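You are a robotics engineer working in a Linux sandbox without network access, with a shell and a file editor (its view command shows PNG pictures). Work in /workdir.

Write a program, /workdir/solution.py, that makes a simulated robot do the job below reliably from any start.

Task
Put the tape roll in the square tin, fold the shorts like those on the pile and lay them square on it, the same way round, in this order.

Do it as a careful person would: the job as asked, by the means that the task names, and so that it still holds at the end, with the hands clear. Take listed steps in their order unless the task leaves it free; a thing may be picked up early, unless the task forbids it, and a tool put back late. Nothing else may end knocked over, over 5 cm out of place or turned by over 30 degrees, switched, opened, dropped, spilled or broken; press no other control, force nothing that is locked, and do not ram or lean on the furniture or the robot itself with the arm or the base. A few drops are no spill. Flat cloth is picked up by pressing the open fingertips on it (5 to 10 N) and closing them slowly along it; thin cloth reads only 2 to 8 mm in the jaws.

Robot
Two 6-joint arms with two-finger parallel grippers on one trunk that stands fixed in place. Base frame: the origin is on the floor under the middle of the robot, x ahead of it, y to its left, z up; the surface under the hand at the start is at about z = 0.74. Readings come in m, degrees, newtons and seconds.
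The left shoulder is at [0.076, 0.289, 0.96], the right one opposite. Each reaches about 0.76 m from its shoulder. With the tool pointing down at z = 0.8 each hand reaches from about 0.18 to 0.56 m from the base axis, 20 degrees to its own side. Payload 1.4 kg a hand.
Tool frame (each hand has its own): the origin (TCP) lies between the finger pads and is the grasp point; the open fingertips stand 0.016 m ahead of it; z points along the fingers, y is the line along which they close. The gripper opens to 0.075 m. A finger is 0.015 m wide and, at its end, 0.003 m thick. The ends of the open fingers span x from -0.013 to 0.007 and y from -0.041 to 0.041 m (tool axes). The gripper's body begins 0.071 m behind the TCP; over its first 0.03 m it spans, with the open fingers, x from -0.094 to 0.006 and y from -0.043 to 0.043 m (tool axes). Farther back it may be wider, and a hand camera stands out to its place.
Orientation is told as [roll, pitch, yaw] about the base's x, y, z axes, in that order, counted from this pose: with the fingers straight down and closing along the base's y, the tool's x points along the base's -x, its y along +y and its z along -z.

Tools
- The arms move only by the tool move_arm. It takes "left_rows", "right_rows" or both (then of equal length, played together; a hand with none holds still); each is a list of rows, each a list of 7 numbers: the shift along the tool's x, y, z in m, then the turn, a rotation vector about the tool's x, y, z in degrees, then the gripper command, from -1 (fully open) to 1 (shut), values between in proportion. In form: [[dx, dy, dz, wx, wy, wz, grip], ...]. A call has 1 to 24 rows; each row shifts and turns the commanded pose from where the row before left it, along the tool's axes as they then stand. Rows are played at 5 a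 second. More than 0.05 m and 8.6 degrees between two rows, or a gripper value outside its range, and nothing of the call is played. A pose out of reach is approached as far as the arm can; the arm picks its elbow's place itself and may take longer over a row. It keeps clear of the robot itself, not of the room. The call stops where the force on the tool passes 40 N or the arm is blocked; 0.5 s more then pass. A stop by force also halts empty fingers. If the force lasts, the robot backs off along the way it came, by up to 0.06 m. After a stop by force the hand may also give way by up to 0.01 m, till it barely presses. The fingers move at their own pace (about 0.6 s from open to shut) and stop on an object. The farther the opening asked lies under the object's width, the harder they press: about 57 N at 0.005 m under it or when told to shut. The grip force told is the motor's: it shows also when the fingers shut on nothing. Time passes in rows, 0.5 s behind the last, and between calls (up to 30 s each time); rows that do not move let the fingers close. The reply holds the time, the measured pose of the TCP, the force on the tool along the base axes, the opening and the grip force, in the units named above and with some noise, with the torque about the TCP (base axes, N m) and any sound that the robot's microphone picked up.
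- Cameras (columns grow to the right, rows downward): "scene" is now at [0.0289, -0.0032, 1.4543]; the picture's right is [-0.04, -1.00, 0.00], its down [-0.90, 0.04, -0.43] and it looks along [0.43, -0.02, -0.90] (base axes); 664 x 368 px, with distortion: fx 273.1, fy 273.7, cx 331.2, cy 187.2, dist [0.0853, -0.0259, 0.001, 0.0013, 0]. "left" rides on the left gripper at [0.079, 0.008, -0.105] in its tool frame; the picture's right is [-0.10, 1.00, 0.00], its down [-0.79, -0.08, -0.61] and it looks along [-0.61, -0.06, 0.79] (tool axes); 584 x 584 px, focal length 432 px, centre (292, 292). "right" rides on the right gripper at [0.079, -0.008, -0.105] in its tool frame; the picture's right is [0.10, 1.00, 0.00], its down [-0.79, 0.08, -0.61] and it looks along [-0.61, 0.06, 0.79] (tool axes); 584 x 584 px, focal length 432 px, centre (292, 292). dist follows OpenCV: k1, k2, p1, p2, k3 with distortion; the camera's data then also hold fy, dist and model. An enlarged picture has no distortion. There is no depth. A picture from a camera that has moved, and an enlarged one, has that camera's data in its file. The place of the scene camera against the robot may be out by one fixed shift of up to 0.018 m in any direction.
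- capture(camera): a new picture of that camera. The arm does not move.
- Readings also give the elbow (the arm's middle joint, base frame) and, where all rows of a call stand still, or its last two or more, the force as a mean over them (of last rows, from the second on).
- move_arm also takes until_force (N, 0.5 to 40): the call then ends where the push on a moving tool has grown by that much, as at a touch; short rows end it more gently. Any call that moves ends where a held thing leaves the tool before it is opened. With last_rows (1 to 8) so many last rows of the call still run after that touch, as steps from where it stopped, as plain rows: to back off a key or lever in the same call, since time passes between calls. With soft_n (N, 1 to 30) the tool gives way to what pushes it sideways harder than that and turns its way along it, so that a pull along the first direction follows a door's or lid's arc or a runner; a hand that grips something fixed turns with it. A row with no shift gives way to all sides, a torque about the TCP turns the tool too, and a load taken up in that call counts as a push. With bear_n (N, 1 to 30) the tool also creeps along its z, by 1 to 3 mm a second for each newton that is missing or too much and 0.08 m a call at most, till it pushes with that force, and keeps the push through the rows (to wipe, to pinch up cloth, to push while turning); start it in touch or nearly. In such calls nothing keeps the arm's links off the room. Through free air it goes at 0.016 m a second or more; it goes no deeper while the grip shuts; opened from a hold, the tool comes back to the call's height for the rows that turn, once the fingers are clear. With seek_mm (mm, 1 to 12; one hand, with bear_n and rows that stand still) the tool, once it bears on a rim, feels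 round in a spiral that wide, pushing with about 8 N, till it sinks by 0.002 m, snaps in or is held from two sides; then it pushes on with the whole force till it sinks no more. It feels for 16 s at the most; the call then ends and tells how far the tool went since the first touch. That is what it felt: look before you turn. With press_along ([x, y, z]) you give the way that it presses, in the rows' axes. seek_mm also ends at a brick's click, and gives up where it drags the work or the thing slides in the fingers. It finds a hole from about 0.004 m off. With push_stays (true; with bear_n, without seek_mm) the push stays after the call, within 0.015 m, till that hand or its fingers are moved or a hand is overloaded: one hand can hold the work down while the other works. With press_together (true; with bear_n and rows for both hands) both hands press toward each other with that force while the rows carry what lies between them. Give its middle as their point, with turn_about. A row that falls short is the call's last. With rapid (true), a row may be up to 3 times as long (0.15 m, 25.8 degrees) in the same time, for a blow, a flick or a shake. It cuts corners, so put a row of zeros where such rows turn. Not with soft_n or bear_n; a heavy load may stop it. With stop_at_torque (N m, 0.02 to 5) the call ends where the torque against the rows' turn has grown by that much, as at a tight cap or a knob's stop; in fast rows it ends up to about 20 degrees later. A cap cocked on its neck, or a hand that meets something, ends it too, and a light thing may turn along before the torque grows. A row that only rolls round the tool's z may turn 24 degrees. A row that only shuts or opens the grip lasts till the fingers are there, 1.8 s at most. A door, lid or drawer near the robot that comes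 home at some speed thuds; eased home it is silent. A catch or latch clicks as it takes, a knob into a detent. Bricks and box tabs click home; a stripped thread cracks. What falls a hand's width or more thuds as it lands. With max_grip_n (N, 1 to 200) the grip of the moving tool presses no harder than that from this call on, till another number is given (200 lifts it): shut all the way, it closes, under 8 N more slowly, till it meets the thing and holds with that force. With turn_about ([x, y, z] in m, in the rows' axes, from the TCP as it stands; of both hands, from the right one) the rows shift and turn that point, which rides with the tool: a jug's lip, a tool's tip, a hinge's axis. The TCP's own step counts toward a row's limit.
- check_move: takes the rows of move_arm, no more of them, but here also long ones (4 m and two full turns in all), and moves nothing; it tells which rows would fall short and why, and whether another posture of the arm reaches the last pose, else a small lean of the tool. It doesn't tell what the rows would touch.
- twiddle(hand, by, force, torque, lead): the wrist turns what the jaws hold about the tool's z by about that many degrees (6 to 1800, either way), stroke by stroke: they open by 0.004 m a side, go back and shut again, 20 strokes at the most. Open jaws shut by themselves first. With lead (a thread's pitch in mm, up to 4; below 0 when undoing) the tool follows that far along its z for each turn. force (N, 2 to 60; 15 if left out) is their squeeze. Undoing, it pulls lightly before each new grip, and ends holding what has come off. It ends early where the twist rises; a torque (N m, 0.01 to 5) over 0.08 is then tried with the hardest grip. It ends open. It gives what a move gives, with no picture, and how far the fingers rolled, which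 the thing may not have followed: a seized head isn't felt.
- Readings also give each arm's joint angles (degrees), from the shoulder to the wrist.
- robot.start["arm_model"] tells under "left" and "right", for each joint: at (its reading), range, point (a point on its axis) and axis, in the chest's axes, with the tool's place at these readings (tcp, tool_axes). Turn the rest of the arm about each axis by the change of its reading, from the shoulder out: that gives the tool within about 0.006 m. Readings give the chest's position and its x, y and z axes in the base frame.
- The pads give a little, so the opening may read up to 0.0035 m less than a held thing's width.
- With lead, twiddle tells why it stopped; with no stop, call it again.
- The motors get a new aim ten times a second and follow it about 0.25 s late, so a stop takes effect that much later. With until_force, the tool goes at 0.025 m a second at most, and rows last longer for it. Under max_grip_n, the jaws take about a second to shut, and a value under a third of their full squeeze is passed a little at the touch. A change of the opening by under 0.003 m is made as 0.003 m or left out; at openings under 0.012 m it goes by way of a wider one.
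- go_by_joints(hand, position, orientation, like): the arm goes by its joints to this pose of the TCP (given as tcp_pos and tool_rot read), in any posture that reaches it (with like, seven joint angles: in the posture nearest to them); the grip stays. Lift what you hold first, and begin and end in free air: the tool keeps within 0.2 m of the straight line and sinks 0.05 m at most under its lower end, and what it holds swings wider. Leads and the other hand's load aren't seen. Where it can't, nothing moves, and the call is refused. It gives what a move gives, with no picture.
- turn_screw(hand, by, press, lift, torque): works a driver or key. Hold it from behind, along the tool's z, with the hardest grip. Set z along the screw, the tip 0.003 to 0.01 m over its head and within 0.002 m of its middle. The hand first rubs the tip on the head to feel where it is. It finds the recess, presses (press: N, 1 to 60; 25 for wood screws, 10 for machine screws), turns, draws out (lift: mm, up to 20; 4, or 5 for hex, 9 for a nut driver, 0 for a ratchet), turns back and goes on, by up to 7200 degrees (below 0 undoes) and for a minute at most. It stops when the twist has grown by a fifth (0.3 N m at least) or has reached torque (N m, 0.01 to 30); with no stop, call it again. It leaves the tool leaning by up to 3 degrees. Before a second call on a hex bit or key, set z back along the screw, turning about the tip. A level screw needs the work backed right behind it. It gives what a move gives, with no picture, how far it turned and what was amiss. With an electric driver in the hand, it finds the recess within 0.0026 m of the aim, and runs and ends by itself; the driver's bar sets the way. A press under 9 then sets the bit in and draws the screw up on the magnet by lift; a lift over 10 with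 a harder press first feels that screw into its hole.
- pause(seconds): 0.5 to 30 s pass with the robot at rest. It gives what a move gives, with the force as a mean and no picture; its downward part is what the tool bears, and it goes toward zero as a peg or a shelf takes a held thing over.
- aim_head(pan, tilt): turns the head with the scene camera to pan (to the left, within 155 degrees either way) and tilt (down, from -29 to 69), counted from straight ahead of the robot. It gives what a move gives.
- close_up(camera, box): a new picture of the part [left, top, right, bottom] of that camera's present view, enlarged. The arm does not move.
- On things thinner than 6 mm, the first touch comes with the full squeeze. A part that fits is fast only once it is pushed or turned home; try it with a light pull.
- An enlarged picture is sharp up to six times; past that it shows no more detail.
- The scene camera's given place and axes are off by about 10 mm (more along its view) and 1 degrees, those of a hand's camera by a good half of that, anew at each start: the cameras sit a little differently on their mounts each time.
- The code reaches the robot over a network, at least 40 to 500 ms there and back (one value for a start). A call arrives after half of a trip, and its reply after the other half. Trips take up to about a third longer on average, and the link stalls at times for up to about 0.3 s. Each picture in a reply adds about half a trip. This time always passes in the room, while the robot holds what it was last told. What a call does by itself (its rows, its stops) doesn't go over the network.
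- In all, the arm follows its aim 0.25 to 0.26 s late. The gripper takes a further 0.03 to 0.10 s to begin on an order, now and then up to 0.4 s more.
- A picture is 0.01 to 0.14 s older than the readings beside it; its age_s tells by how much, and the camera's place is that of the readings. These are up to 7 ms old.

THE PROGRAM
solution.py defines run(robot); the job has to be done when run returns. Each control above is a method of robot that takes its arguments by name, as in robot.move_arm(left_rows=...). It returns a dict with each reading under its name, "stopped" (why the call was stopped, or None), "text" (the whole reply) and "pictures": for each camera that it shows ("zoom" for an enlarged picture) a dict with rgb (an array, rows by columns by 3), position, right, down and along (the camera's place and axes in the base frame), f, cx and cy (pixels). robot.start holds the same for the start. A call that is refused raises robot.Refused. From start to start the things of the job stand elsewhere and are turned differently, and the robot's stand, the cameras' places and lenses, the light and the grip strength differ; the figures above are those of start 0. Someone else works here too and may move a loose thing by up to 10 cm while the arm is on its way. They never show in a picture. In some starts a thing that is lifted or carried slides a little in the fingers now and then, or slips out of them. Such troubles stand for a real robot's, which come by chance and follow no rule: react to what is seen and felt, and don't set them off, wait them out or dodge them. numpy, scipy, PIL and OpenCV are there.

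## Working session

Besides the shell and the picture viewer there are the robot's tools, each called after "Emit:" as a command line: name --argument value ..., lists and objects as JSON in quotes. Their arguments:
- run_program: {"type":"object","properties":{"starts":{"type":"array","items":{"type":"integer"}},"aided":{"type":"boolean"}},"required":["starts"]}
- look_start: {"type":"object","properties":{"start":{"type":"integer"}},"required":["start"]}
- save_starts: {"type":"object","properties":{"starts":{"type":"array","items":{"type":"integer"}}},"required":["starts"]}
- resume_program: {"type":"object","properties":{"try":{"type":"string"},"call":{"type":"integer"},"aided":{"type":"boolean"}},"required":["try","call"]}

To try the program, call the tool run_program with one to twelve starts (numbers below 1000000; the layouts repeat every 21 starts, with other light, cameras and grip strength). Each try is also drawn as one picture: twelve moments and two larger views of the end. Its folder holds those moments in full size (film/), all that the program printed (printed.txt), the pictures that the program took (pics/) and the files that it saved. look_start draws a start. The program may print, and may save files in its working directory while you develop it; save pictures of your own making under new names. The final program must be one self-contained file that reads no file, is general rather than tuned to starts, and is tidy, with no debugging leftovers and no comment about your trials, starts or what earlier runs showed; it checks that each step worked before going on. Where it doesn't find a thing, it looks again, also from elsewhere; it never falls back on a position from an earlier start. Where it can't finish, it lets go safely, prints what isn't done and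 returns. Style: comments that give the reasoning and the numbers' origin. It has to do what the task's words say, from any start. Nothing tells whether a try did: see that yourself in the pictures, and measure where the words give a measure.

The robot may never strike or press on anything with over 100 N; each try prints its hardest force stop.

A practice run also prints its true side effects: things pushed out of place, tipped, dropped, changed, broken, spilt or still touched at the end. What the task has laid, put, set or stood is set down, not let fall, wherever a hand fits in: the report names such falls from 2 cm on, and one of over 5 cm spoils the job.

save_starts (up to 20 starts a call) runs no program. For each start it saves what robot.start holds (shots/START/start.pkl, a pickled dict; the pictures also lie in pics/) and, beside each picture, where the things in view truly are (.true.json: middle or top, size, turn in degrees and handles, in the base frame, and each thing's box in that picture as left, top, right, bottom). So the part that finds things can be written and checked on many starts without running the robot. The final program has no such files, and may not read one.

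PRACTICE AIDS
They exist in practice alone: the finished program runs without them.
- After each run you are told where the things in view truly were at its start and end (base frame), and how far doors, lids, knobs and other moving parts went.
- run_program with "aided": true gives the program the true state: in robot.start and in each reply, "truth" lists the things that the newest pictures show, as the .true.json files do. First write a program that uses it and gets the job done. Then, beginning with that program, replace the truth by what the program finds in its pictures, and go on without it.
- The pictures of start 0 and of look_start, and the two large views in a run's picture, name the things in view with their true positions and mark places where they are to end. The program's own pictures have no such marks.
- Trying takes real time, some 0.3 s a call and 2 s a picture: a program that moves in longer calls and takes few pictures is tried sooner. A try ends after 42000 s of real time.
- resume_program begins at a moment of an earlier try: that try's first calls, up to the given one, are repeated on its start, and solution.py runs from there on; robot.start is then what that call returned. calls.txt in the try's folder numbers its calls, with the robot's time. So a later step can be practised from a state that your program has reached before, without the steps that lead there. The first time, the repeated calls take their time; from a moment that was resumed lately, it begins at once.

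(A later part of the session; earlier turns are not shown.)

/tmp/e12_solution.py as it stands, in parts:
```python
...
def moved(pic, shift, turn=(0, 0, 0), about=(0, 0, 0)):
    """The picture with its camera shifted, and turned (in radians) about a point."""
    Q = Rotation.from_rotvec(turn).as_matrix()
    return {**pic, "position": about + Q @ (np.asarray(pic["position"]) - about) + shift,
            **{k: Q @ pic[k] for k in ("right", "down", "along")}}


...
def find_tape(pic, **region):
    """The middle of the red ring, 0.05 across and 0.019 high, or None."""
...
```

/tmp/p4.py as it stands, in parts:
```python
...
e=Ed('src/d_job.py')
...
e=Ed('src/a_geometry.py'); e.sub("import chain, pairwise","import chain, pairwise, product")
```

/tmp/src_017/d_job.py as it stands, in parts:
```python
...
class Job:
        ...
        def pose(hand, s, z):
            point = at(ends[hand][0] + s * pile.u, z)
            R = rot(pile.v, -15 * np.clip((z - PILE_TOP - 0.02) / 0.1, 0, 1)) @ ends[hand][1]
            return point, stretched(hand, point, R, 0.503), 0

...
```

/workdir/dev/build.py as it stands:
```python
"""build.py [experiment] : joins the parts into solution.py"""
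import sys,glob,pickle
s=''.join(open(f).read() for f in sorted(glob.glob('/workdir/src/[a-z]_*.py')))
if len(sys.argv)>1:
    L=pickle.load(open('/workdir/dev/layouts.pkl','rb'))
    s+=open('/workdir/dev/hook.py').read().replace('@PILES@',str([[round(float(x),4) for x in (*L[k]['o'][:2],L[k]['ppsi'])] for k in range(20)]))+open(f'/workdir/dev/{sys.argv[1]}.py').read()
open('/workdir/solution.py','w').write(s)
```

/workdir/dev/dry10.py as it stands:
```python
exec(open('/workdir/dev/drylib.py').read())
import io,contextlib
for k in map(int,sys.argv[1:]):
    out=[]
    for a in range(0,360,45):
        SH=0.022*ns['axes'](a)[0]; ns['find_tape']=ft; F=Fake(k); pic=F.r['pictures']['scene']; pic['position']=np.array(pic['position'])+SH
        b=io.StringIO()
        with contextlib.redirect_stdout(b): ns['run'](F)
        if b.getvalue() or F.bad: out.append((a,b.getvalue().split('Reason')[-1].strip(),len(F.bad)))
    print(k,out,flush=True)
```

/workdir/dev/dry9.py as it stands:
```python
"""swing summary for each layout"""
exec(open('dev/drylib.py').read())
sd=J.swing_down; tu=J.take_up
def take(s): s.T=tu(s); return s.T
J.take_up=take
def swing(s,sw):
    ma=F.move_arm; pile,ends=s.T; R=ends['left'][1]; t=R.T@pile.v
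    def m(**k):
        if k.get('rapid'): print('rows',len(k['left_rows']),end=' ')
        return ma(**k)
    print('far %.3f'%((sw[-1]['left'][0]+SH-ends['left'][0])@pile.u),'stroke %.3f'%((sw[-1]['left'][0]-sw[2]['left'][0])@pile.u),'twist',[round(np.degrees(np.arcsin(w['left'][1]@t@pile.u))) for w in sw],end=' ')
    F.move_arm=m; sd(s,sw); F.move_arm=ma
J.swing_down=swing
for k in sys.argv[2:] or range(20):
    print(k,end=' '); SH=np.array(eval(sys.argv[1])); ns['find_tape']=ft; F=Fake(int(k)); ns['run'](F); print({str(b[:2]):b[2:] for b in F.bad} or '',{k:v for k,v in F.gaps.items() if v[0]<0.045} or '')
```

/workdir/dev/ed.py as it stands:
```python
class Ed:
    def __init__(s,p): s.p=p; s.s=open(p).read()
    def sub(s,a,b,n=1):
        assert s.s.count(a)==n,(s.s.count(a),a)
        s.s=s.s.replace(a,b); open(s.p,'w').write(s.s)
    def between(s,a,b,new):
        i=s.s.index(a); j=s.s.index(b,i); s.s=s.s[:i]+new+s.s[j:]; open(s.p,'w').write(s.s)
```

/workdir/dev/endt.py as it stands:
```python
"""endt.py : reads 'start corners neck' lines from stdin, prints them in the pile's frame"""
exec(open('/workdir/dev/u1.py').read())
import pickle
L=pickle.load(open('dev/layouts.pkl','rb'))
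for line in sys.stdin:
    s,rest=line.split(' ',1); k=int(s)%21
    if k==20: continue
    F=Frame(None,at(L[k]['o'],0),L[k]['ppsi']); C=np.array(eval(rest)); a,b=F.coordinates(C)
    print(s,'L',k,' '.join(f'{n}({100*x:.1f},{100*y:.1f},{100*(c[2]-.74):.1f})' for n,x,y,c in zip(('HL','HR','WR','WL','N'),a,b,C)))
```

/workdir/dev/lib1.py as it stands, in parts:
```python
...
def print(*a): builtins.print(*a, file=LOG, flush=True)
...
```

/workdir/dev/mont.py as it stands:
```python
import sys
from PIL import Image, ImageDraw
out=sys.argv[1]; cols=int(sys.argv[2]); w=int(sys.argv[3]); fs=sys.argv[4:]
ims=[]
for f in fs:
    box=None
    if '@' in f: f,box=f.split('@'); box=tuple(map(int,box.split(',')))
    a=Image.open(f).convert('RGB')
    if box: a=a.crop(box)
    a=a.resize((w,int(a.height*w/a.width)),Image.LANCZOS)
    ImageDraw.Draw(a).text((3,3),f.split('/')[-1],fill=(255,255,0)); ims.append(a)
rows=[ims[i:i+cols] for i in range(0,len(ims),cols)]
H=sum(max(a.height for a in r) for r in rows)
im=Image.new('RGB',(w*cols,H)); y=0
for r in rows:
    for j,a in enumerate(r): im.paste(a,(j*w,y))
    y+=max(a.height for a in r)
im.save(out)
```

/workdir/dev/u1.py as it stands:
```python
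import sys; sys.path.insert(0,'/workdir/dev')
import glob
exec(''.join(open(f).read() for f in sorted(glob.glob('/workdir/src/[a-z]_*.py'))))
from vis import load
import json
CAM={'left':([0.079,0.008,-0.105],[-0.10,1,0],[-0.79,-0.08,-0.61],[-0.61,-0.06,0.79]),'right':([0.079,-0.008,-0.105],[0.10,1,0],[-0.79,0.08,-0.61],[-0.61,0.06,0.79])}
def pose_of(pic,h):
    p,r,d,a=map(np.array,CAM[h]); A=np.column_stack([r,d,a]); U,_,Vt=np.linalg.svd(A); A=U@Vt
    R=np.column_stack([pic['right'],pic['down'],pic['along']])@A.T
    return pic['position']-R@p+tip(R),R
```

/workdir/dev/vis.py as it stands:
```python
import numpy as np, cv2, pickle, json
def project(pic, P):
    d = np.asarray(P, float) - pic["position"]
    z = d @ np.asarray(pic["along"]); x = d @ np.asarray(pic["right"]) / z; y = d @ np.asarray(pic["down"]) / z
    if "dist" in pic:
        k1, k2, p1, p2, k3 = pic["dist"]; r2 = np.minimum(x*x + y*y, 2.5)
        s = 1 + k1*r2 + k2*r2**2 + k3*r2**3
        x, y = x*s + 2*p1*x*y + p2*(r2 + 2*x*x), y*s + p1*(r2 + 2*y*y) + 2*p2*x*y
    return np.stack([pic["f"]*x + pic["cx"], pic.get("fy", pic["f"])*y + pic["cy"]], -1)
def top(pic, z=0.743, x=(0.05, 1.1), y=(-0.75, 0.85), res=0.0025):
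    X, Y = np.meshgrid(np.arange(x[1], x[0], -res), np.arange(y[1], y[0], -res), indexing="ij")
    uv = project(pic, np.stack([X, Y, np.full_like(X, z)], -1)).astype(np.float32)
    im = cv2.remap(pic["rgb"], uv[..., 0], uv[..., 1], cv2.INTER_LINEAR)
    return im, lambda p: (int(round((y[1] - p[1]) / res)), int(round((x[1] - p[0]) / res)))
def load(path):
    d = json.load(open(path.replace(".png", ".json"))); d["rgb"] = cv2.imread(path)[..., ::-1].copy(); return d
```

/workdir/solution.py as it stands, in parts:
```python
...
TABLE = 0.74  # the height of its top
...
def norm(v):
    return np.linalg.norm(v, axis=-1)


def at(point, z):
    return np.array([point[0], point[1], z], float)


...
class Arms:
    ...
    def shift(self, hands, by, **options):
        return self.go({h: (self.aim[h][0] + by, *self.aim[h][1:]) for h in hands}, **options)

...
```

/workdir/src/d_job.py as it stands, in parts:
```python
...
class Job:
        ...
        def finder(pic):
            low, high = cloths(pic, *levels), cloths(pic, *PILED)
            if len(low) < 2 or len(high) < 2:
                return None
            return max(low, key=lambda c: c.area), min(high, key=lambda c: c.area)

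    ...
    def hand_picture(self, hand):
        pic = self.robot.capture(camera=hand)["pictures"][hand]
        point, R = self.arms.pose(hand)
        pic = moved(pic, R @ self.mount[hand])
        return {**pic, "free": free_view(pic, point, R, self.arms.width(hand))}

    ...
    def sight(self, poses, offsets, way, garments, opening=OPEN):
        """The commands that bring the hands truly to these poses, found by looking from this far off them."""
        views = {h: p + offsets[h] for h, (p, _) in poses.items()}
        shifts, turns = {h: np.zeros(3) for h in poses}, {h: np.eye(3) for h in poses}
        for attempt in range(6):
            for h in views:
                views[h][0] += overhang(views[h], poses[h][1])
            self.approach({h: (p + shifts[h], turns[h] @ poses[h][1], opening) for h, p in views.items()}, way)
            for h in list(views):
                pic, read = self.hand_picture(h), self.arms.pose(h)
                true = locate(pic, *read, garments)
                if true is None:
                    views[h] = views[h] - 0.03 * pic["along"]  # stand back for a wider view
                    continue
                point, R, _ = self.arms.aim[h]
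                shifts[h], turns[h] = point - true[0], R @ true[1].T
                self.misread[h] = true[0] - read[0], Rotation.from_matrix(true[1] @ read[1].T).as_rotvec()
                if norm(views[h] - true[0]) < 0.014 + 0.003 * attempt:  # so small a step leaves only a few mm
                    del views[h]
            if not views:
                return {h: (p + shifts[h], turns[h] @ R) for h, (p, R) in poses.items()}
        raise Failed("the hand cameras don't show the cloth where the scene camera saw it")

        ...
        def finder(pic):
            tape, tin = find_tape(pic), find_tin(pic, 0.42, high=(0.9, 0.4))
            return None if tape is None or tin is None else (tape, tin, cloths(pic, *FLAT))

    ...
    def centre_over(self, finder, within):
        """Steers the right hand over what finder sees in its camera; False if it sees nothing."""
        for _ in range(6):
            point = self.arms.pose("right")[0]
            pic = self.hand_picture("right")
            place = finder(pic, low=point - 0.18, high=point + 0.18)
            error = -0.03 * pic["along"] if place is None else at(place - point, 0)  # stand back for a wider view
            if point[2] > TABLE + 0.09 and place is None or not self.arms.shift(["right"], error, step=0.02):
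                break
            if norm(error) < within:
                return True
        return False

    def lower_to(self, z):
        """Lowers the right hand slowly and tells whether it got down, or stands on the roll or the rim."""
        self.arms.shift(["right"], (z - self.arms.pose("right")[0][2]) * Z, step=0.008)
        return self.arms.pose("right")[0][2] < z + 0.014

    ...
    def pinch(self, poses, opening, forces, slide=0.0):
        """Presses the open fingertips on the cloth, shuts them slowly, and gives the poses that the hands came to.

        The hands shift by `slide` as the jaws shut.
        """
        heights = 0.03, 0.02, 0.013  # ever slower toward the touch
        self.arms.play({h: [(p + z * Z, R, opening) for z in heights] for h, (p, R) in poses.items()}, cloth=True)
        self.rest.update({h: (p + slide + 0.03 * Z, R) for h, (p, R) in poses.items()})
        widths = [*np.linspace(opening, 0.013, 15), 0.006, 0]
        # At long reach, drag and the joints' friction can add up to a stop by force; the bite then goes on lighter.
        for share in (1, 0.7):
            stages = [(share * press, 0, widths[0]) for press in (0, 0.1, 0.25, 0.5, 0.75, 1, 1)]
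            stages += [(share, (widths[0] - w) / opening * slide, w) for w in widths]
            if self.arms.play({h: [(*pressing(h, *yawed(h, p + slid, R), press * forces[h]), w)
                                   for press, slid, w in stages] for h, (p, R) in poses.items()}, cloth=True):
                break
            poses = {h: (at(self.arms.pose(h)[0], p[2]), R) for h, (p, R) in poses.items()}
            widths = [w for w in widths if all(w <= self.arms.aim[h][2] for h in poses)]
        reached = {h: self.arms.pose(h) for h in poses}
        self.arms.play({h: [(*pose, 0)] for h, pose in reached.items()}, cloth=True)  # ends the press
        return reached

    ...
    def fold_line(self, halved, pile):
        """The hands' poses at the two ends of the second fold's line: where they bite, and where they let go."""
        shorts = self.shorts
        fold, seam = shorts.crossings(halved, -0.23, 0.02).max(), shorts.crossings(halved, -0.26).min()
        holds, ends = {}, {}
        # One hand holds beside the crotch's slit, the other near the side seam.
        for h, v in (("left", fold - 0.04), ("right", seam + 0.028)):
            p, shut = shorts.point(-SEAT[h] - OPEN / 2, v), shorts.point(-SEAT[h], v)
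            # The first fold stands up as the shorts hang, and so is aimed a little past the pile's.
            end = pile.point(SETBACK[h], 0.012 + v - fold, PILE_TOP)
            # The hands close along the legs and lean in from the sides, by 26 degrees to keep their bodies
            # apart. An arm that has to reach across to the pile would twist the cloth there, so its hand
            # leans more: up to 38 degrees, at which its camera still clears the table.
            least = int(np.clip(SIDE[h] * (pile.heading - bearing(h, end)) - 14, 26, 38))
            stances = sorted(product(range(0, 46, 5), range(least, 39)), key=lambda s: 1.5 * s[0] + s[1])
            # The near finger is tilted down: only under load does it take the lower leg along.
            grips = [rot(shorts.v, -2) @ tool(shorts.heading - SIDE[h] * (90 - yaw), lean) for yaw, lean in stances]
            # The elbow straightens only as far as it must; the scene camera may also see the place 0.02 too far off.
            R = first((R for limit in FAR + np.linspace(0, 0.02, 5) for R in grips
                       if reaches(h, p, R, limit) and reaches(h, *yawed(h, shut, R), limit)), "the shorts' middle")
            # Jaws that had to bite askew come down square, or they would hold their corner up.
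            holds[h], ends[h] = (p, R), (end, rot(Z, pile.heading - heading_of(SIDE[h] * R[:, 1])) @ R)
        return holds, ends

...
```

```bash
cd /workdir && cat > dev/t7.py <<'E'
exec(open('/workdir/dev/u1.py').read())
for n in '016 018 032 034 036 038 040 042 054 056 058 060 062 064 076 078 080 082 084 087'.split():
    p=load(f'runs/077_start280/pics/{n}_right.png'); p=moved(p,0)
    t=find_tape(p,low=np.array([.3,-.3,0]),high=np.array([.7,.1,0]))
    print(n,np.round(p['position'],3),np.round(p['along'],2),None if t is None else np.round(t,3))
E
python dev/t7.py; a=runs/077_start280/pics; python dev/mont.py m1.png 4 300 $a/028_scene.png@300,90,450,240 $a/032_right.png $a/042_right.png $a/087_right.png
```

```text
016 [ 0.404 -0.19   0.921] [ 0.3   0.54 -0.78] [ 0.441 -0.108  0.   ]
018 [ 0.401 -0.186  0.919] [ 0.3   0.54 -0.78] [ 0.44  -0.106  0.   ]
032 [ 0.476 -0.055  0.922] [ 0.47 -0.43 -0.77] [ 0.533 -0.111  0.   ]
034 [ 0.466 -0.056  0.905] [ 0.44 -0.44 -0.79] [ 0.534 -0.109  0.   ]
036 [ 0.475 -0.05   0.921] [ 0.47 -0.43 -0.77] [ 0.532 -0.108  0.   ]
038 [ 0.462 -0.05   0.904] [ 0.43 -0.44 -0.79] [ 0.533 -0.107  0.   ]
040 [ 0.475 -0.046  0.923] [ 0.48 -0.43 -0.77] [ 0.533 -0.109  0.   ]
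042 [ 0.462 -0.051  0.908] [ 0.44 -0.44 -0.78] [ 0.535 -0.108  0.   ]
054 [ 0.477 -0.058  0.92 ] [ 0.47 -0.43 -0.77] [ 0.533 -0.111  0.   ]
056 [ 0.465 -0.058  0.904] [ 0.44 -0.44 -0.78] [ 0.533 -0.107  0.   ]
058 [ 0.473 -0.046  0.922] [ 0.48 -0.43 -0.77] [ 0.532 -0.108  0.   ]
060 [ 0.463 -0.051  0.906] [ 0.44 -0.44 -0.78] [ 0.534 -0.108  0.   ]
062 [ 0.473 -0.047  0.922] [ 0.48 -0.43 -0.77] [ 0.533 -0.109  0.   ]
064 [ 0.463 -0.052  0.903] [ 0.43 -0.44 -0.79] [ 0.534 -0.109  0.   ]
076 [ 0.476 -0.054  0.921] [ 0.47 -0.43 -0.77] [ 0.533 -0.111  0.   ]
078 [ 0.466 -0.056  0.903] [ 0.44 -0.44 -0.78] [ 0.534 -0.109  0.   ]
080 [ 0.475 -0.051  0.919] [ 0.47 -0.43 -0.77] [ 0.531 -0.109  0.   ]
082 [ 0.464 -0.051  0.906] [ 0.44 -0.44 -0.78] [ 0.534 -0.107  0.   ]
084 [ 0.474 -0.046  0.921] [ 0.47 -0.43 -0.77] [ 0.533 -0.108  0.   ]
087 [ 0.464 -0.05   0.906] [ 0.44 -0.44 -0.78] [ 0.534 -0.108  0.   ]
```

View /workdir/m1.png

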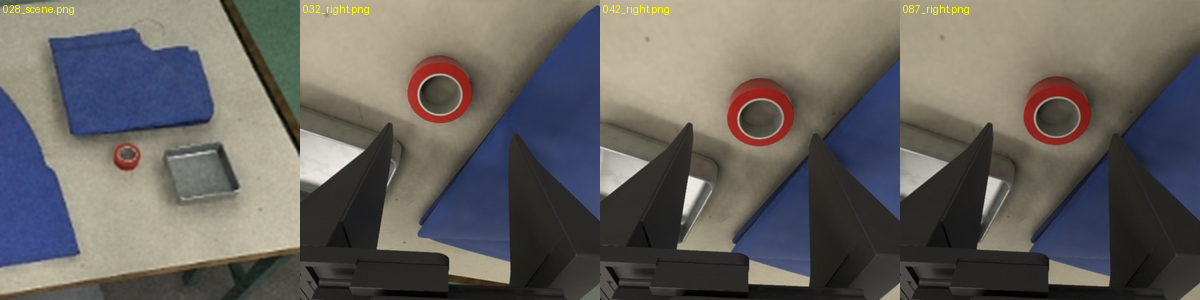

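```bash
cd /workdir && python - <<'E'
exec(open('dev/ed.py').read()); e=Ed('src/d_job.py')
e.between('''        for _ in range(6):
            point = self.arms.pose("right")[0]''','''    def lower_to''','''        for attempt in range(6):
            point = self.arms.pose("right")[0]
            pic = self.hand_picture("right")
            place = finder(pic, low=point - 0.18, high=point + 0.18)
            error = -0.04 * pic["along"] if place is None else at(place - point, 0)  # stand back for a wider view
            share = 0.6 if attempt else 1  # a full step back would overshoot by the joints' play
            if point[2] > TABLE + 0.09 and place is None or not self.arms.shift(["right"], share * error, step=0.02):
                break
            if norm(error) < within + 0.001 * attempt:
                return True
        return False

''')
e.sub('''        The hands shift by `slide` as the jaws shut.
''','''        The hands shift by `slide` as the jaws shut, and turn as well where they wouldn't reach that far.
''')
e.sub('''            stances = sorted(product(range(0, 46, 5)''','''            # Fingers that land askew crease the cloth on a slant and leave a pucker, so a lean comes before a yaw.
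            stances = sorted(product(range(0, 46, 5)''')
E
python dev/build.py; awk 'length>120' solution.py; sed -n '/def fold_line/,/return holds/p' solution.py;  (for k in 8 12 11 6; do python dev/dry10.py $k; done > /tmp/d1.txt 2>&1 &) ; for k in 7 19 1 14; do python dev/dry10.py $k; done > /tmp/d2.txt 2>&1; sleep 15; cat /tmp/d1.txt /tmp/d2.txt
```

```text
    def fold_line(self, halved, pile):
        """The hands' poses at the two ends of the second fold's line: where they bite, and where they let go."""
        shorts = self.shorts
        fold, seam = shorts.crossings(halved, -0.23, 0.02).max(), shorts.crossings(halved, -0.26).min()
        holds, ends = {}, {}
        # One hand holds beside the crotch's slit, the other near the side seam.
        for h, v in (("left", fold - 0.04), ("right", seam + 0.028)):
            p, shut = shorts.point(-SEAT[h] - OPEN / 2, v), shorts.point(-SEAT[h], v)
            # The first fold stands up as the shorts hang, and so is aimed a little past the pile's.
            end = pile.point(SETBACK[h], 0.012 + v - fold, PILE_TOP)
            # The hands close along the legs and lean in from the sides, by 26 degrees to keep their bodies
            # apart. An arm that has to reach across to the pile would twist the cloth there, so its hand
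            # leans more: up to 38 degrees, at which its camera still clears the table.
            least = int(np.clip(SIDE[h] * (pile.heading - bearing(h, end)) - 14, 26, 38))
            # Fingers that land askew crease the cloth on a slant and leave a pucker, so a lean comes before a yaw.
            stances = sorted(product(range(0, 46, 5), range(least, 39)), key=lambda s: 1.5 * s[0] + s[1])
            # The near finger is tilted down: only under load does it take the lower leg along.
            grips = [rot(shorts.v, -2) @ tool(shorts.heading - SIDE[h] * (90 - yaw), lean) for yaw, lean in stances]
            # The elbow straightens only as far as it must; the scene camera may also see the place 0.02 too far off.
            R = first((R for limit in FAR + np.linspace(0, 0.02, 5) for R in grips
                       if reaches(h, p, R, limit) and reaches(h, *yawed(h, shut, R), limit)), "the shorts' middle")
            # Jaws that had to bite askew come down square, or they would hold their corner up.
            holds[h], ends[h] = (p, R), (end, rot(Z, pile.heading - heading_of(SIDE[h] * R[:, 1])) @ R)
        return holds, ends
8 []
12 []
11 []
6 []
7 []
19 []
1 []
14 []
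```

```bash
cd /workdir && python - <<'E'
exec(open('dev/ed.py').read()); e=Ed('src/d_job.py')
e.sub('''sorted(product(range(0, 46, 5), range(least, 39)), key=lambda s: 1.5 * s[0] + s[1])''','''product(range(0, 46, 5), range(least, 39))''')
E
python dev/build.py; awk 'length>120' solution.py; python dev/dry10.py 7; cp -r src old/src_078; cp solution.py old/solution_078.py
```

```text
7 []
```

Emit:
run_program --starts '[308,309,310,311,312,313,314,315,316,321,322,323]'

```text
start 308: the program ran to its end; ended at 137 s after 87 calls; force stops 0; side effects: none; picture: runs/078_start308/film.png
truly, at the start (base frame, m): tape roll middle [0.359, -0.195, 0.749], turned -101.0 degrees; tin top [0.397, -0.326, 0.744], turned -90.0 degrees; blue work shorts middle [0.52, 0.234, 0.743], its own corners (two of the hem, then the upper outer ends) [[0.282, 0.551, 0.747], [0.282, -0.083, 0.746], [0.762, 0.036, 0.747], [0.761, 0.429, 0.751]], the middle of its top edge [0.762, 0.234, 0.742], 100% lying open; square tin middle [0.397, -0.326, 0.755], turned -90.0 degrees; folded work shorts middle [0.636, -0.265, 0.764], turned -80.0 degrees; folded work shorts middle [0.633, -0.272, 0.748], turned -82.0 degrees
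truly, at the end (base frame, m): tape roll middle [0.398, -0.333, 0.753], turned -108.0 degrees; tin top [0.397, -0.326, 0.744], turned -90.0 degrees; blue work shorts middle [0.613, -0.255, 0.781], its own corners (two of the hem, then the upper outer ends) [[0.708, -0.423, 0.767], [0.728, -0.432, 0.77], [0.771, -0.281, 0.776], [0.749, -0.269, 0.793]], the middle of its top edge [0.722, -0.091, 0.784], 32% lying open; square tin middle [0.397, -0.326, 0.755], turned -90.0 degrees

start 309: the program ran to its end; ended at 140 s after 85 calls; force stops 0; side effects: none; picture: runs/078_start309/film.png
truly, at the start (base frame, m): tape roll middle [0.337, -0.26, 0.749], turned 36.0 degrees; tin top [0.278, -0.398, 0.744], turned -103.0 degrees; blue work shorts middle [0.525, 0.119, 0.743], its own corners (two of the hem, then the upper outer ends) [[0.366, 0.482, 0.747], [0.221, -0.136, 0.746], [0.715, -0.129, 0.747], [0.804, 0.254, 0.751]], the middle of its top edge [0.761, 0.064, 0.742], 100% lying open; square tin middle [0.278, -0.398, 0.755], turned -103.0 degrees; folded work shorts middle [0.564, -0.389, 0.764], turned -85.0 degrees; folded work shorts middle [0.557, -0.39, 0.748], turned -88.0 degrees
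truly, at the end (base frame, m): tape roll middle [0.277, -0.399, 0.753], turned -32.0 degrees; tin top [0.278, -0.398, 0.744], turned -103.0 degrees; blue work shorts middle [0.544, -0.374, 0.782], its own corners (two of the hem, then the upper outer ends) [[0.629, -0.514, 0.773], [0.644, -0.525, 0.781], [0.702, -0.424, 0.776], [0.682, -0.421, 0.789]], the middle of its top edge [0.678, -0.237, 0.794], 30% lying open; square tin middle [0.278, -0.398, 0.755], turned -103.0 degrees

start 310: the program ran to its end; ended at 168 s after 105 calls; force stops 0; side effects: none; picture: runs/078_start310/film.png
truly, at the start (base frame, m): tape roll middle [0.304, -0.264, 0.749], turned 5.0 degrees; tin top [0.284, -0.401, 0.744], turned -94.0 degrees; blue work shorts middle [0.449, 0.148, 0.743], its own corners (two of the hem, then the upper outer ends) [[0.236, 0.483, 0.747], [0.188, -0.15, 0.746], [0.675, -0.068, 0.747], [0.704, 0.324, 0.751]], the middle of its top edge [0.69, 0.13, 0.742], 100% lying open; square tin middle [0.284, -0.401, 0.755], turned -94.0 degrees; folded work shorts middle [0.541, -0.319, 0.764], turned -93.0 degrees; folded work shorts middle [0.532, -0.333, 0.748], turned -96.0 degrees
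truly, at the end (base frame, m): tape roll middle [0.286, -0.403, 0.753], turned 7.0 degrees; tin top [0.284, -0.401, 0.744], turned -94.0 degrees; blue work shorts middle [0.519, -0.304, 0.781], its own corners (two of the hem, then the upper outer ends) [[0.528, -0.492, 0.751], [0.578, -0.496, 0.774], [0.678, -0.36, 0.776], [0.656, -0.361, 0.79]], the middle of its top edge [0.674, -0.175, 0.794], 33% lying open; square tin middle [0.284, -0.401, 0.755], turned -94.0 degrees

start 311: the program ran to its end; ended at 143 s after 86 calls; force stops 0; side effects: none; picture: runs/078_start311/film.png
truly, at the start (base frame, m): tape roll middle [0.328, -0.203, 0.749], turned -157.0 degrees; tin top [0.268, -0.323, 0.744], turned -99.0 degrees; blue work shorts middle [0.478, 0.21, 0.743], its own corners (two of the hem, then the upper outer ends) [[0.293, 0.561, 0.747], [0.193, -0.065, 0.746], [0.685, -0.024, 0.747], [0.747, 0.365, 0.751]], the middle of its top edge [0.717, 0.172, 0.742], 100% lying open; square tin middle [0.268, -0.323, 0.755], turned -99.0 degrees; folded work shorts middle [0.573, -0.285, 0.764], turned -89.0 degrees; folded work shorts middle [0.569, -0.292, 0.748], turned -92.0 degrees
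truly, at the end (base frame, m): tape roll middle [0.265, -0.323, 0.753], turned -158.0 degrees; tin top [0.268, -0.323, 0.744], turned -99.0 degrees; blue work shorts middle [0.556, -0.27, 0.781], its own corners (two of the hem, then the upper outer ends) [[0.618, -0.434, 0.773], [0.638, -0.439, 0.78], [0.716, -0.33, 0.774], [0.687, -0.339, 0.785]], the middle of its top edge [0.708, -0.156, 0.799], 32% lying open; square tin middle [0.268, -0.323, 0.755], turned -99.0 degrees; front end shield middle [0.28, -0.882, 0.754], turned -99.0 degrees

start 312: the program ran to its end; ended at 162 s after 93 calls; force stops 0; side effects: none; picture: runs/078_start312/film.png
truly, at the start (base frame, m): tape roll middle [0.376, -0.219, 0.749], turned -78.0 degrees; tin top [0.332, -0.359, 0.744], turned -91.0 degrees; blue work shorts middle [0.466, 0.198, 0.743], its own corners (two of the hem, then the upper outer ends) [[0.235, 0.52, 0.747], [0.222, -0.114, 0.746], [0.704, -0.005, 0.747], [0.711, 0.388, 0.751]], the middle of its top edge [0.708, 0.193, 0.742], 100% lying open; square tin middle [0.332, -0.359, 0.755], turned -91.0 degrees; folded work shorts middle [0.629, -0.282, 0.764], turned -83.0 degrees; folded work shorts middle [0.625, -0.29, 0.748], turned -85.0 degrees
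truly, at the end (base frame, m): tape roll middle [0.33, -0.357, 0.753], turned -134.0 degrees; tin top [0.332, -0.359, 0.744], turned -91.0 degrees; blue work shorts middle [0.61, -0.272, 0.781], its own corners (two of the hem, then the upper outer ends) [[0.69, -0.43, 0.773], [0.711, -0.433, 0.775], [0.773, -0.298, 0.776], [0.751, -0.299, 0.788]], the middle of its top edge [0.73, -0.114, 0.795], 32% lying open; square tin middle [0.332, -0.359, 0.755], turned -91.0 degrees

start 313: the program ran to its end; ended at 149 s after 93 calls; force stops 0; side effects: none; picture: runs/078_start313/film.png
truly, at the start (base frame, m): tape roll middle [0.459, -0.12, 0.749], turned 123.0 degrees; tin top [0.455, -0.255, 0.744], turned -85.0 degrees; blue work shorts middle [0.532, 0.313, 0.743], its own corners (two of the hem, then the upper outer ends) [[0.268, 0.609, 0.747], [0.321, -0.023, 0.746], [0.789, 0.135, 0.747], [0.756, 0.527, 0.751]], the middle of its top edge [0.773, 0.333, 0.742], 100% lying open; square tin middle [0.455, -0.255, 0.755], turned -85.0 degrees; front end shield middle [0.601, -0.795, 0.754], turned -85.0 degrees
truly, at the end (base frame, m): tape roll middle [0.458, -0.264, 0.753], turned 119.0 degrees; tin top [0.455, -0.255, 0.744], turned -85.0 degrees; blue work shorts middle [0.757, -0.085, 0.782], its own corners (two of the hem, then the upper outer ends) [[0.821, -0.254, 0.773], [0.858, -0.226, 0.774], [0.907, -0.157, 0.777], [0.892, -0.141, 0.792]], the middle of its top edge [0.907, 0.039, 0.783], 31% lying open

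start 314: the program ran to its end; ended at 127 s after 77 calls; force stops 0; side effects: none; picture: runs/078_start314/film.png
truly, at the start (base frame, m): tape roll middle [0.303, -0.216, 0.749], turned -4.0 degrees; tin top [0.279, -0.384, 0.744], turned -95.0 degrees; blue work shorts middle [0.449, 0.164, 0.743], its own corners (two of the hem, then the upper outer ends) [[0.238, 0.5, 0.747], [0.185, -0.132, 0.746], [0.673, -0.054, 0.747], [0.705, 0.338, 0.751]], the middle of its top edge [0.69, 0.144, 0.742], 100% lying open; square tin middle [0.279, -0.384, 0.755], turned -95.0 degrees; folded work shorts middle [0.55, -0.309, 0.764], turned -92.0 degrees; folded work shorts middle [0.542, -0.321, 0.748], turned -94.0 degrees
truly, at the end (base frame, m): tape roll middle [0.282, -0.388, 0.753], turned -74.0 degrees; tin top [0.279, -0.384, 0.744], turned -95.0 degrees; blue work shorts middle [0.532, -0.297, 0.781], its own corners (two of the hem, then the upper outer ends) [[0.592, -0.478, 0.761], [0.611, -0.486, 0.774], [0.689, -0.337, 0.775], [0.669, -0.339, 0.79]], the middle of its top edge [0.663, -0.149, 0.792], 32% lying open; square tin middle [0.279, -0.384, 0.755], turned -95.0 degrees

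start 315: the program ran to its end; ended at 134 s after 92 calls; force stops 0; side effects: none; picture: runs/078_start315/film.png
truly, at the start (base frame, m): tape roll middle [0.384, -0.188, 0.749], turned -75.0 degrees; tin top [0.383, -0.368, 0.744], turned -93.0 degrees; blue work shorts middle [0.534, 0.186, 0.743], its own corners (two of the hem, then the upper outer ends) [[0.312, 0.514, 0.747], [0.281, -0.119, 0.746], [0.765, -0.025, 0.747], [0.784, 0.368, 0.751]], the middle of its top edge [0.776, 0.174, 0.742], 100% lying open; square tin middle [0.383, -0.368, 0.755], turned -93.0 degrees; folded work shorts middle [0.675, -0.322, 0.764], turned -88.0 degrees; folded work shorts middle [0.669, -0.332, 0.748], turned -90.0 degrees
truly, at the end (base frame, m): tape roll middle [0.385, -0.371, 0.753], turned -139.0 degrees; tin top [0.383, -0.368, 0.744], turned -93.0 degrees; blue work shorts middle [0.652, -0.31, 0.781], its own corners (two of the hem, then the upper outer ends) [[0.716, -0.482, 0.761], [0.733, -0.502, 0.763], [0.817, -0.333, 0.774], [0.796, -0.328, 0.789]], the middle of its top edge [0.772, -0.145, 0.788], 32% lying open; square tin middle [0.383, -0.368, 0.755], turned -93.0 degrees

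start 316: the program ran to its end; ended at 146 s after 83 calls; force stops 0; side effects: none; picture: runs/078_start316/film.png
truly, at the start (base frame, m): tape roll middle [0.308, -0.116, 0.749], turned 5.0 degrees; tin top [0.36, -0.309, 0.744], turned -92.0 degrees; blue work shorts middle [0.507, 0.245, 0.743], its own corners (two of the hem, then the upper outer ends) [[0.283, 0.572, 0.747], [0.255, -0.061, 0.746], [0.74, 0.036, 0.747], [0.756, 0.429, 0.751]], the middle of its top edge [0.749, 0.234, 0.742], 100% lying open; square tin middle [0.36, -0.309, 0.755], turned -92.0 degrees; folded work shorts middle [0.621, -0.23, 0.764], turned -90.0 degrees; folded work shorts middle [0.614, -0.242, 0.748], turned -93.0 degrees
truly, at the end (base frame, m): tape roll middle [0.362, -0.312, 0.753], turned -2.0 degrees; tin top [0.36, -0.309, 0.744], turned -92.0 degrees; blue work shorts middle [0.608, -0.208, 0.781], its own corners (two of the hem, then the upper outer ends) [[0.686, -0.373, 0.77], [0.705, -0.38, 0.775], [0.756, -0.267, 0.775], [0.737, -0.269, 0.79]], the middle of its top edge [0.747, -0.081, 0.793], 31% lying open; square tin middle [0.36, -0.309, 0.755], turned -92.0 degrees

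start 321: the program ran to its end; ended at 143 s after 97 calls; force stops 0; side effects: none; picture: runs/078_start321/film.png
truly, at the start (base frame, m): tape roll middle [0.341, -0.273, 0.749], turned 86.0 degrees; tin top [0.435, -0.395, 0.744], turned -88.0 degrees; blue work shorts middle [0.534, 0.17, 0.743], its own corners (two of the hem, then the upper outer ends) [[0.283, 0.477, 0.747], [0.31, -0.157, 0.746], [0.784, -0.018, 0.747], [0.767, 0.375, 0.751]], the middle of its top edge [0.776, 0.18, 0.742], 100% lying open; square tin middle [0.435, -0.395, 0.755], turned -88.0 degrees; folded work shorts middle [0.683, -0.323, 0.764], turned -74.0 degrees; folded work shorts middle [0.68, -0.328, 0.748], turned -77.0 degrees
truly, at the end (base frame, m): tape roll middle [0.437, -0.396, 0.753], turned 61.0 degrees; tin top [0.435, -0.395, 0.744], turned -88.0 degrees; blue work shorts middle [0.662, -0.306, 0.781], its own corners (two of the hem, then the upper outer ends) [[0.744, -0.436, 0.774], [0.779, -0.453, 0.772], [0.842, -0.296, 0.771], [0.81, -0.316, 0.792]], the middle of its top edge [0.758, -0.134, 0.794], 32% lying open; square tin middle [0.435, -0.395, 0.755], turned -88.0 degrees

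start 322: the program ran to its end; ended at 125 s after 80 calls; force stops 0; side effects: none; picture: runs/078_start322/film.png
truly, at the start (base frame, m): tape roll middle [0.437, -0.116, 0.749], turned -74.0 degrees; blue work shorts middle [0.512, 0.333, 0.743], its own corners (two of the hem, then the upper outer ends) [[0.22, 0.602, 0.747], [0.334, -0.022, 0.746], [0.785, 0.181, 0.747], [0.713, 0.568, 0.751]], the middle of its top edge [0.749, 0.376, 0.742], 100% lying open; square tin middle [0.491, -0.24, 0.755], turned -80.0 degrees; folded work shorts middle [0.726, -0.134, 0.764], turned -79.0 degrees
truly, at the end (base frame, m): tape roll middle [0.49, -0.241, 0.753], turned -77.0 degrees; tin top [0.491, -0.24, 0.744], turned -80.0 degrees; blue work shorts middle [0.699, -0.117, 0.782], its own corners (two of the hem, then the upper outer ends) [[0.789, -0.275, 0.775], [0.818, -0.265, 0.782], [0.86, -0.154, 0.778], [0.842, -0.147, 0.793]], the middle of its top edge [0.826, 0.037, 0.784], 31% lying open

start 323: the program ran to its end; ended at 144 s after 92 calls; force stops 0; side effects: none; picture: runs/078_start323/film.png
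truly, at the start (base frame, m): tape roll middle [0.397, -0.055, 0.749], turned 12.0 degrees; tin top [0.491, -0.241, 0.744], turned -76.0 degrees; blue work shorts middle [0.477, 0.333, 0.743], its own corners (two of the hem, then the upper outer ends) [[0.17, 0.584, 0.747], [0.322, -0.032, 0.746], [0.759, 0.198, 0.747], [0.665, 0.579, 0.751]], the middle of its top edge [0.712, 0.39, 0.742], 100% lying open; square tin middle [0.491, -0.241, 0.755], turned -76.0 degrees
truly, at the end (base frame, m): tape roll middle [0.493, -0.244, 0.753], turned -20.0 degrees; tin top [0.491, -0.241, 0.744], turned -76.0 degrees; blue work shorts middle [0.725, -0.07, 0.781], its own corners (two of the hem, then the upper outer ends) [[0.82, -0.23, 0.773], [0.836, -0.231, 0.789], [0.887, -0.102, 0.774], [0.867, -0.099, 0.795]], the middle of its top edge [0.843, 0.086, 0.789], 31% lying open
```

```bash
cd /workdir && python dev/piles.py 078 -1 4 0.001
```

```text
(no output)
```

View /workdir/m0.png

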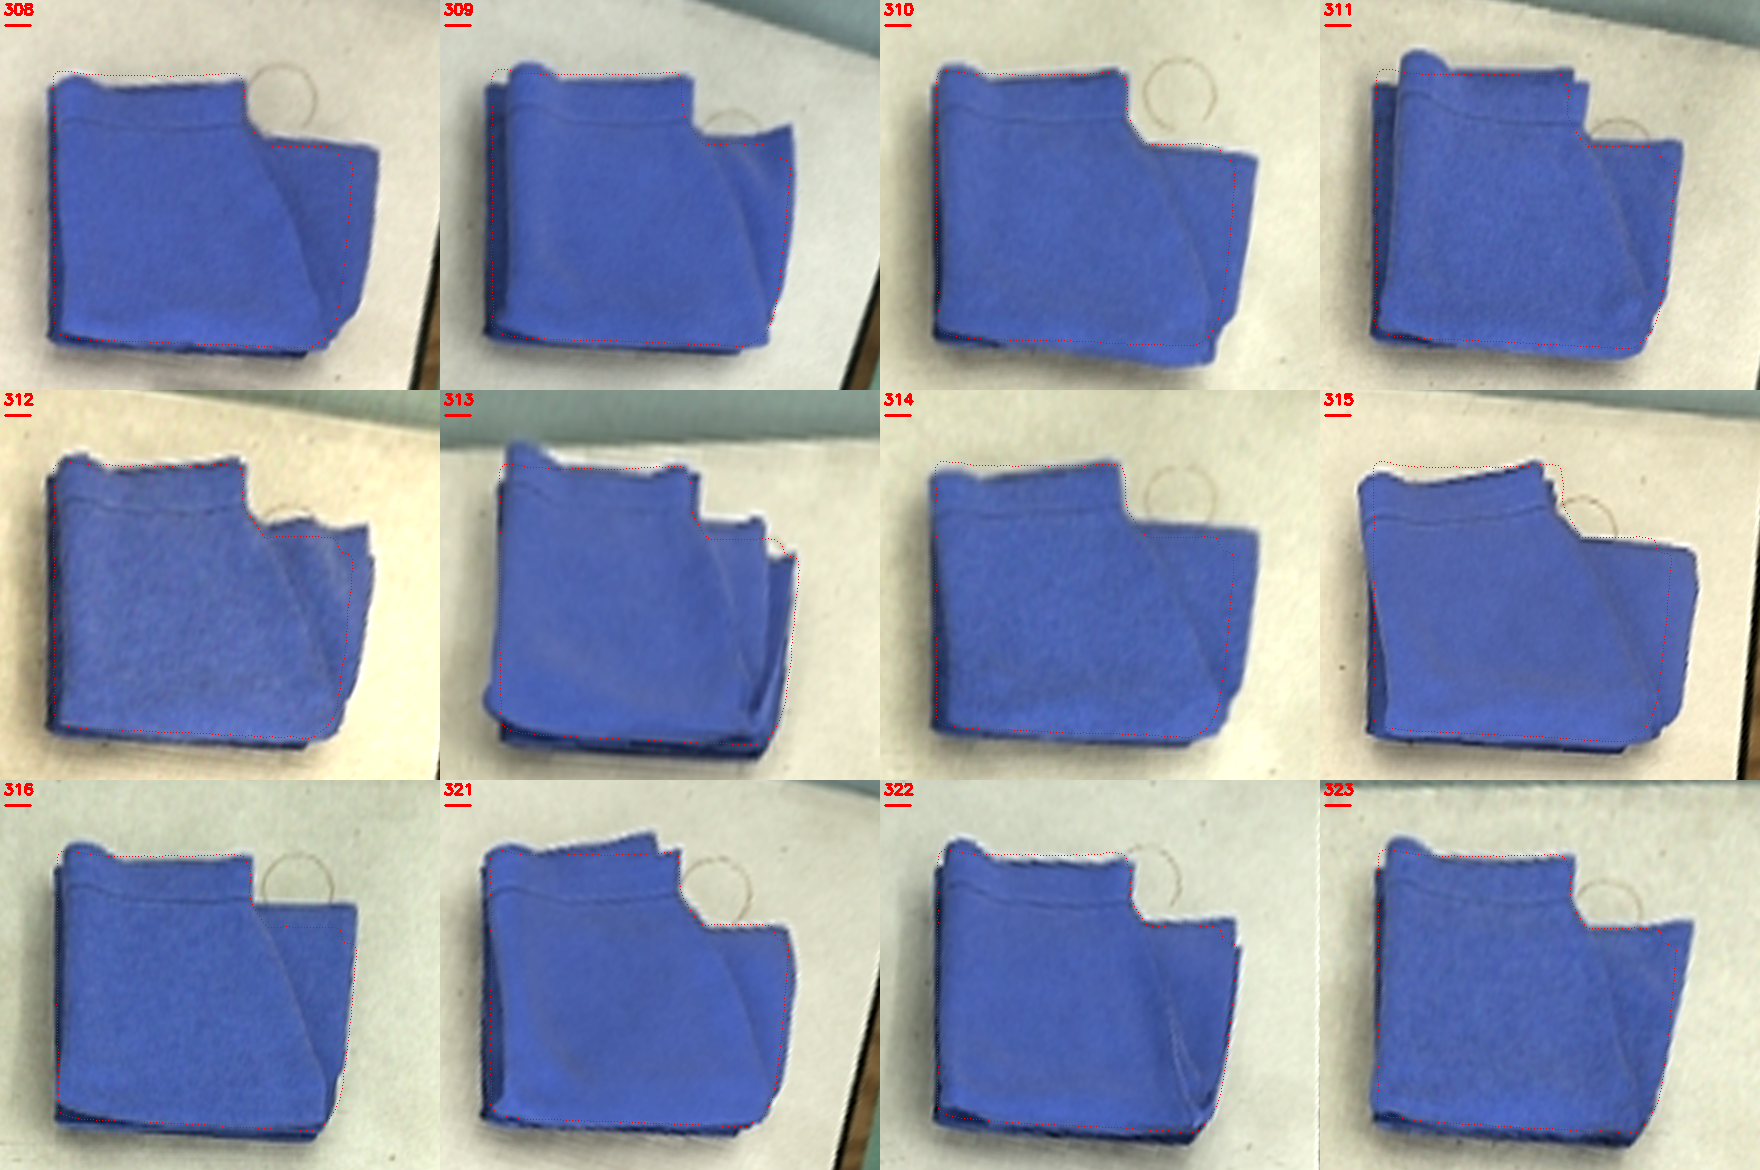

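```bash
cd /workdir && cat > dev/ends.txt <<'E'
284 [[0.7, -0.321, 0.777], [0.722, -0.295, 0.778], [0.763, -0.201, 0.777], [0.74, -0.209, 0.794],[0.724, -0.029, 0.799]]
285 [[0.743, -0.378, 0.774], [0.775, -0.391, 0.772], [0.841, -0.314, 0.776], [0.83, -0.3, 0.793],[0.896, -0.126, 0.781]]
286 [[0.723, -0.383, 0.771], [0.741, -0.37, 0.783], [0.746, -0.261, 0.776], [0.732, -0.277, 0.787],[0.668, -0.1, 0.795]]
287 [[0.695, -0.376, 0.773], [0.722, -0.4, 0.777], [0.785, -0.267, 0.774], [0.751, -0.297, 0.787],[0.737, -0.106, 0.799]]
288 [[0.626, -0.549, 0.772], [0.659, -0.544, 0.782], [0.703, -0.43, 0.775], [0.681, -0.424, 0.791],[0.678, -0.237, 0.787]]
289 [[0.559, -0.482, 0.773], [0.603, -0.47, 0.778], [0.683, -0.35, 0.775], [0.644, -0.377, 0.782],[0.672, -0.187, 0.799]]
290 [[0.628, -0.446, 0.77], [0.645, -0.443, 0.781], [0.718, -0.317, 0.775], [0.694, -0.323, 0.789],[0.692, -0.134, 0.793]]
291 [[0.677, -0.451, 0.746], [0.708, -0.42, 0.772], [0.777, -0.275, 0.774], [0.748, -0.307, 0.781],[0.717, -0.117, 0.8]]
292 [[0.827, -0.272, 0.771], [0.873, -0.245, 0.78], [0.915, -0.125, 0.775], [0.897, -0.14, 0.786],[0.892, 0.053, 0.795]]
294 [[0.716, -0.439, 0.773], [0.74, -0.485, 0.751], [0.817, -0.344, 0.774], [0.797, -0.336, 0.79],[0.776, -0.153, 0.787]]
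295 [[0.678, -0.368, 0.776], [0.696, -0.36, 0.782], [0.758, -0.272, 0.777], [0.729, -0.279, 0.792],[0.751, -0.092, 0.794]]
296 [[0.601, -0.442, 0.771], [0.618, -0.446, 0.788], [0.696, -0.309, 0.774], [0.673, -0.32, 0.789],[0.669, -0.129, 0.794]]
297 [[0.649, -0.47, 0.774], [0.676, -0.459, 0.776], [0.733, -0.354, 0.775], [0.715, -0.352, 0.789],[0.712, -0.164, 0.79]]
298 [[0.684, -0.377, 0.774], [0.695, -0.377, 0.783], [0.803, -0.278, 0.776], [0.781, -0.271, 0.792],[0.822, -0.089, 0.791]]
299 [[0.585, -0.374, 0.774], [0.613, -0.382, 0.784], [0.712, -0.292, 0.776], [0.685, -0.286, 0.791],[0.746, -0.108, 0.793]]
300 [[0.745, -0.427, 0.773], [0.788, -0.434, 0.775], [0.844, -0.329, 0.775], [0.817, -0.337, 0.792],[0.793, -0.151, 0.792]]
301 [[0.79, -0.295, 0.766], [0.812, -0.286, 0.781], [0.87, -0.123, 0.779], [0.849, -0.134, 0.791],[0.815, 0.055, 0.792]]
302 [[0.821, -0.232, 0.774], [0.852, -0.213, 0.779], [0.892, -0.114, 0.776], [0.866, -0.126, 0.789],[0.865, 0.068, 0.794]]
303 [[0.585, -0.481, 0.774], [0.619, -0.478, 0.76], [0.656, -0.374, 0.772], [0.64, -0.347, 0.79],[0.62, -0.178, 0.779]]
304 [[0.687, -0.391, 0.774], [0.711, -0.382, 0.781], [0.755, -0.272, 0.775], [0.736, -0.277, 0.79],[0.724, -0.094, 0.797]]
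305 [[0.694, -0.314, 0.773], [0.727, -0.31, 0.771], [0.77, -0.202, 0.776], [0.74, -0.204, 0.796],[0.717, -0.02, 0.792]]
306 [[0.74, -0.369, 0.774], [0.766, -0.38, 0.778], [0.844, -0.309, 0.776], [0.832, -0.296, 0.796],[0.898, -0.121, 0.784]]
307 [[0.675, -0.376, 0.773], [0.738, -0.397, 0.768], [0.752, -0.271, 0.775], [0.736, -0.288, 0.792],[0.678, -0.105, 0.792]]
308 [[0.708, -0.423, 0.767], [0.728, -0.432, 0.77], [0.771, -0.281, 0.776], [0.749, -0.269, 0.793],[0.722, -0.091, 0.784]]
309 [[0.629, -0.514, 0.773], [0.644, -0.525, 0.781], [0.702, -0.424, 0.776], [0.682, -0.421, 0.789],[0.678, -0.237, 0.794]]
310 [[0.528, -0.492, 0.751], [0.578, -0.496, 0.774], [0.678, -0.36, 0.776], [0.656, -0.361, 0.79],[0.674, -0.175, 0.794]]
311 [[0.618, -0.434, 0.773], [0.638, -0.439, 0.78], [0.716, -0.33, 0.774], [0.687, -0.339, 0.785],[0.708, -0.156, 0.799]]
312 [[0.69, -0.43, 0.773], [0.711, -0.433, 0.775], [0.773, -0.298, 0.776], [0.751, -0.299, 0.788],[0.73, -0.114, 0.795]]
313 [[0.821, -0.254, 0.773], [0.858, -0.226, 0.774], [0.907, -0.157, 0.777], [0.892, -0.141, 0.792],[0.907, 0.039, 0.783]]
315 [[0.716, -0.482, 0.761], [0.733, -0.502, 0.763], [0.817, -0.333, 0.774], [0.796, -0.328, 0.789],[0.772, -0.145, 0.788]]
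316 [[0.686, -0.373, 0.77], [0.705, -0.38, 0.775], [0.756, -0.267, 0.775], [0.737, -0.269, 0.79],[0.747, -0.081, 0.793]]
321 [[0.744, -0.436, 0.774], [0.779, -0.453, 0.772], [0.842, -0.296, 0.771], [0.81, -0.316, 0.792],[0.758, -0.134, 0.794]]
322 [[0.789, -0.275, 0.775], [0.818, -0.265, 0.782], [0.86, -0.154, 0.778], [0.842, -0.147, 0.793],[0.826, 0.037, 0.784]]
323 [[0.82, -0.23, 0.773], [0.836, -0.231, 0.789], [0.887, -0.102, 0.774], [0.867, -0.099, 0.795],[0.843, 0.086, 0.789]]
E
tail -11 dev/ends.txt | python dev/endt.py; python dev/dry9.py "[0,0,0]" 2>&1 | cut -c1-70
```

```text
308 L 14 HL(17.4,-32.2,2.7) HR(19.2,-33.4,3.0) WR(26.2,-19.4,3.6) WL(24.3,-17.8,5.3) N(24.9,0.2,4.4)
309 L 15 HL(18.5,-27.6,3.3) HR(19.9,-28.8,4.1) WR(26.5,-19.2,3.6) WL(24.6,-18.8,4.9) N(25.6,-0.4,5.4)
310 L 16 HL(12.9,-32.6,1.1) HR(17.9,-32.7,3.4) WR(27.2,-18.6,3.6) WL(25.0,-18.8,5.0) N(25.7,-0.1,5.4)
311 L 17 HL(17.3,-30.0,3.3) HR(19.3,-30.5,4.0) WR(27.3,-19.8,3.4) WL(24.4,-20.6,4.5) N(26.8,-2.4,5.9)
312 L 18 HL(17.0,-30.4,3.3) HR(19.0,-31.0,3.5) WR(27.0,-18.5,3.6) WL(24.8,-18.3,4.8) N(25.2,0.3,5.5)
313 L 19 HL(16.3,-29.5,3.3) HR(20.1,-26.9,3.4) WR(25.4,-20.3,3.7) WL(24.0,-18.6,5.2) N(26.5,-0.8,4.3)
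315 L 0 HL(16.3,-31.0,2.1) HR(17.9,-33.0,2.3) WR(27.1,-16.6,3.4) WL(25.0,-16.0,4.9) N(23.5,2.4,4.8)
316 L 1 HL(19.4,-29.5,3.0) HR(21.3,-30.2,3.5) WR(26.5,-18.9,3.5) WL(24.6,-19.1,5.0) N(25.7,-0.3,5.3)
321 L 6 HL(16.0,-27.4,3.4) HR(18.9,-30.0,3.2) WR(29.2,-16.5,3.1) WL(25.5,-17.6,5.2) N(25.4,1.3,5.4)
322 L 7 HL(16.3,-29.7,3.5) HR(19.4,-29.2,4.2) WR(25.6,-19.1,3.8) WL(24.0,-18.1,5.3) N(25.9,0.3,4.4)
323 L 8 HL(17.0,-30.7,3.3) HR(18.5,-31.1,4.9) WR(26.3,-19.7,3.4) WL(24.5,-19.0,5.5) N(26.2,-0.4,4.9)
0 far 0.075 stroke 0.220 twist [9, 0, 0, 0, 16, 7, 12] rows 6  
1 far 0.120 stroke 0.220 twist [0, 0, 0, 0, 3, 0, 0] rows 6  
2 far 0.130 stroke 0.220 twist [0, 0, 0, 0, 0, 0, 0] rows 6  
3 far 0.120 stroke 0.220 twist [0, 0, 0, 0, 2, 0, 0] rows 6  
4 far 0.120 stroke 0.220 twist [1, 0, 0, 0, 3, 0, 0] rows 6  
5 far 0.120 stroke 0.220 twist [0, 0, 0, 0, 0, 0, 0] rows 6  
6 far 0.095 stroke 0.220 twist [19, 8, 6, 9, 23, 17, 26] rows 6  
7 far 0.120 stroke 0.220 twist [5, 0, 0, 0, 10, 2, 5] rows 6  
8 far 0.120 stroke 0.220 twist [0, 0, 0, 0, 3, 0, 0] rows 6  
9 far 0.155 stroke 0.178 twist [2, 0, 0, 0, 4, 0, 0] rows 6  
10 far 0.120 stroke 0.220 twist [0, 0, 0, 0, 0, 0, 0] rows 6  
11 far 0.120 stroke 0.220 twist [0, 0, 0, 0, 0, 0, 0] rows 6  
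12 far 0.050 stroke 0.220 twist [0, 0, 0, 0, -1, 0, 0] rows 6  
13 far 0.120 stroke 0.220 twist [2, 0, 1, 0, 3, 0, 0] rows 6  
14 far 0.120 stroke 0.220 twist [0, 0, 0, 0, 1, 0, 0] rows 6  
15 far 0.132 stroke 0.220 twist [16, 4, 2, 5, 21, 14, 18] rows 6  
16 far 0.135 stroke 0.220 twist [0, 0, 0, 0, 0, 0, 0] rows 6  
17 far 0.120 stroke 0.220 twist [0, 0, 0, 0, 0, 0, 0] rows 6  
18 far 0.120 stroke 0.220 twist [1, 0, 0, 0, 5, 0, 0] rows 6  
19 far 0.100 stroke 0.220 twist [3, 0, 0, 0, 9, 3, 6] rows 6  
```

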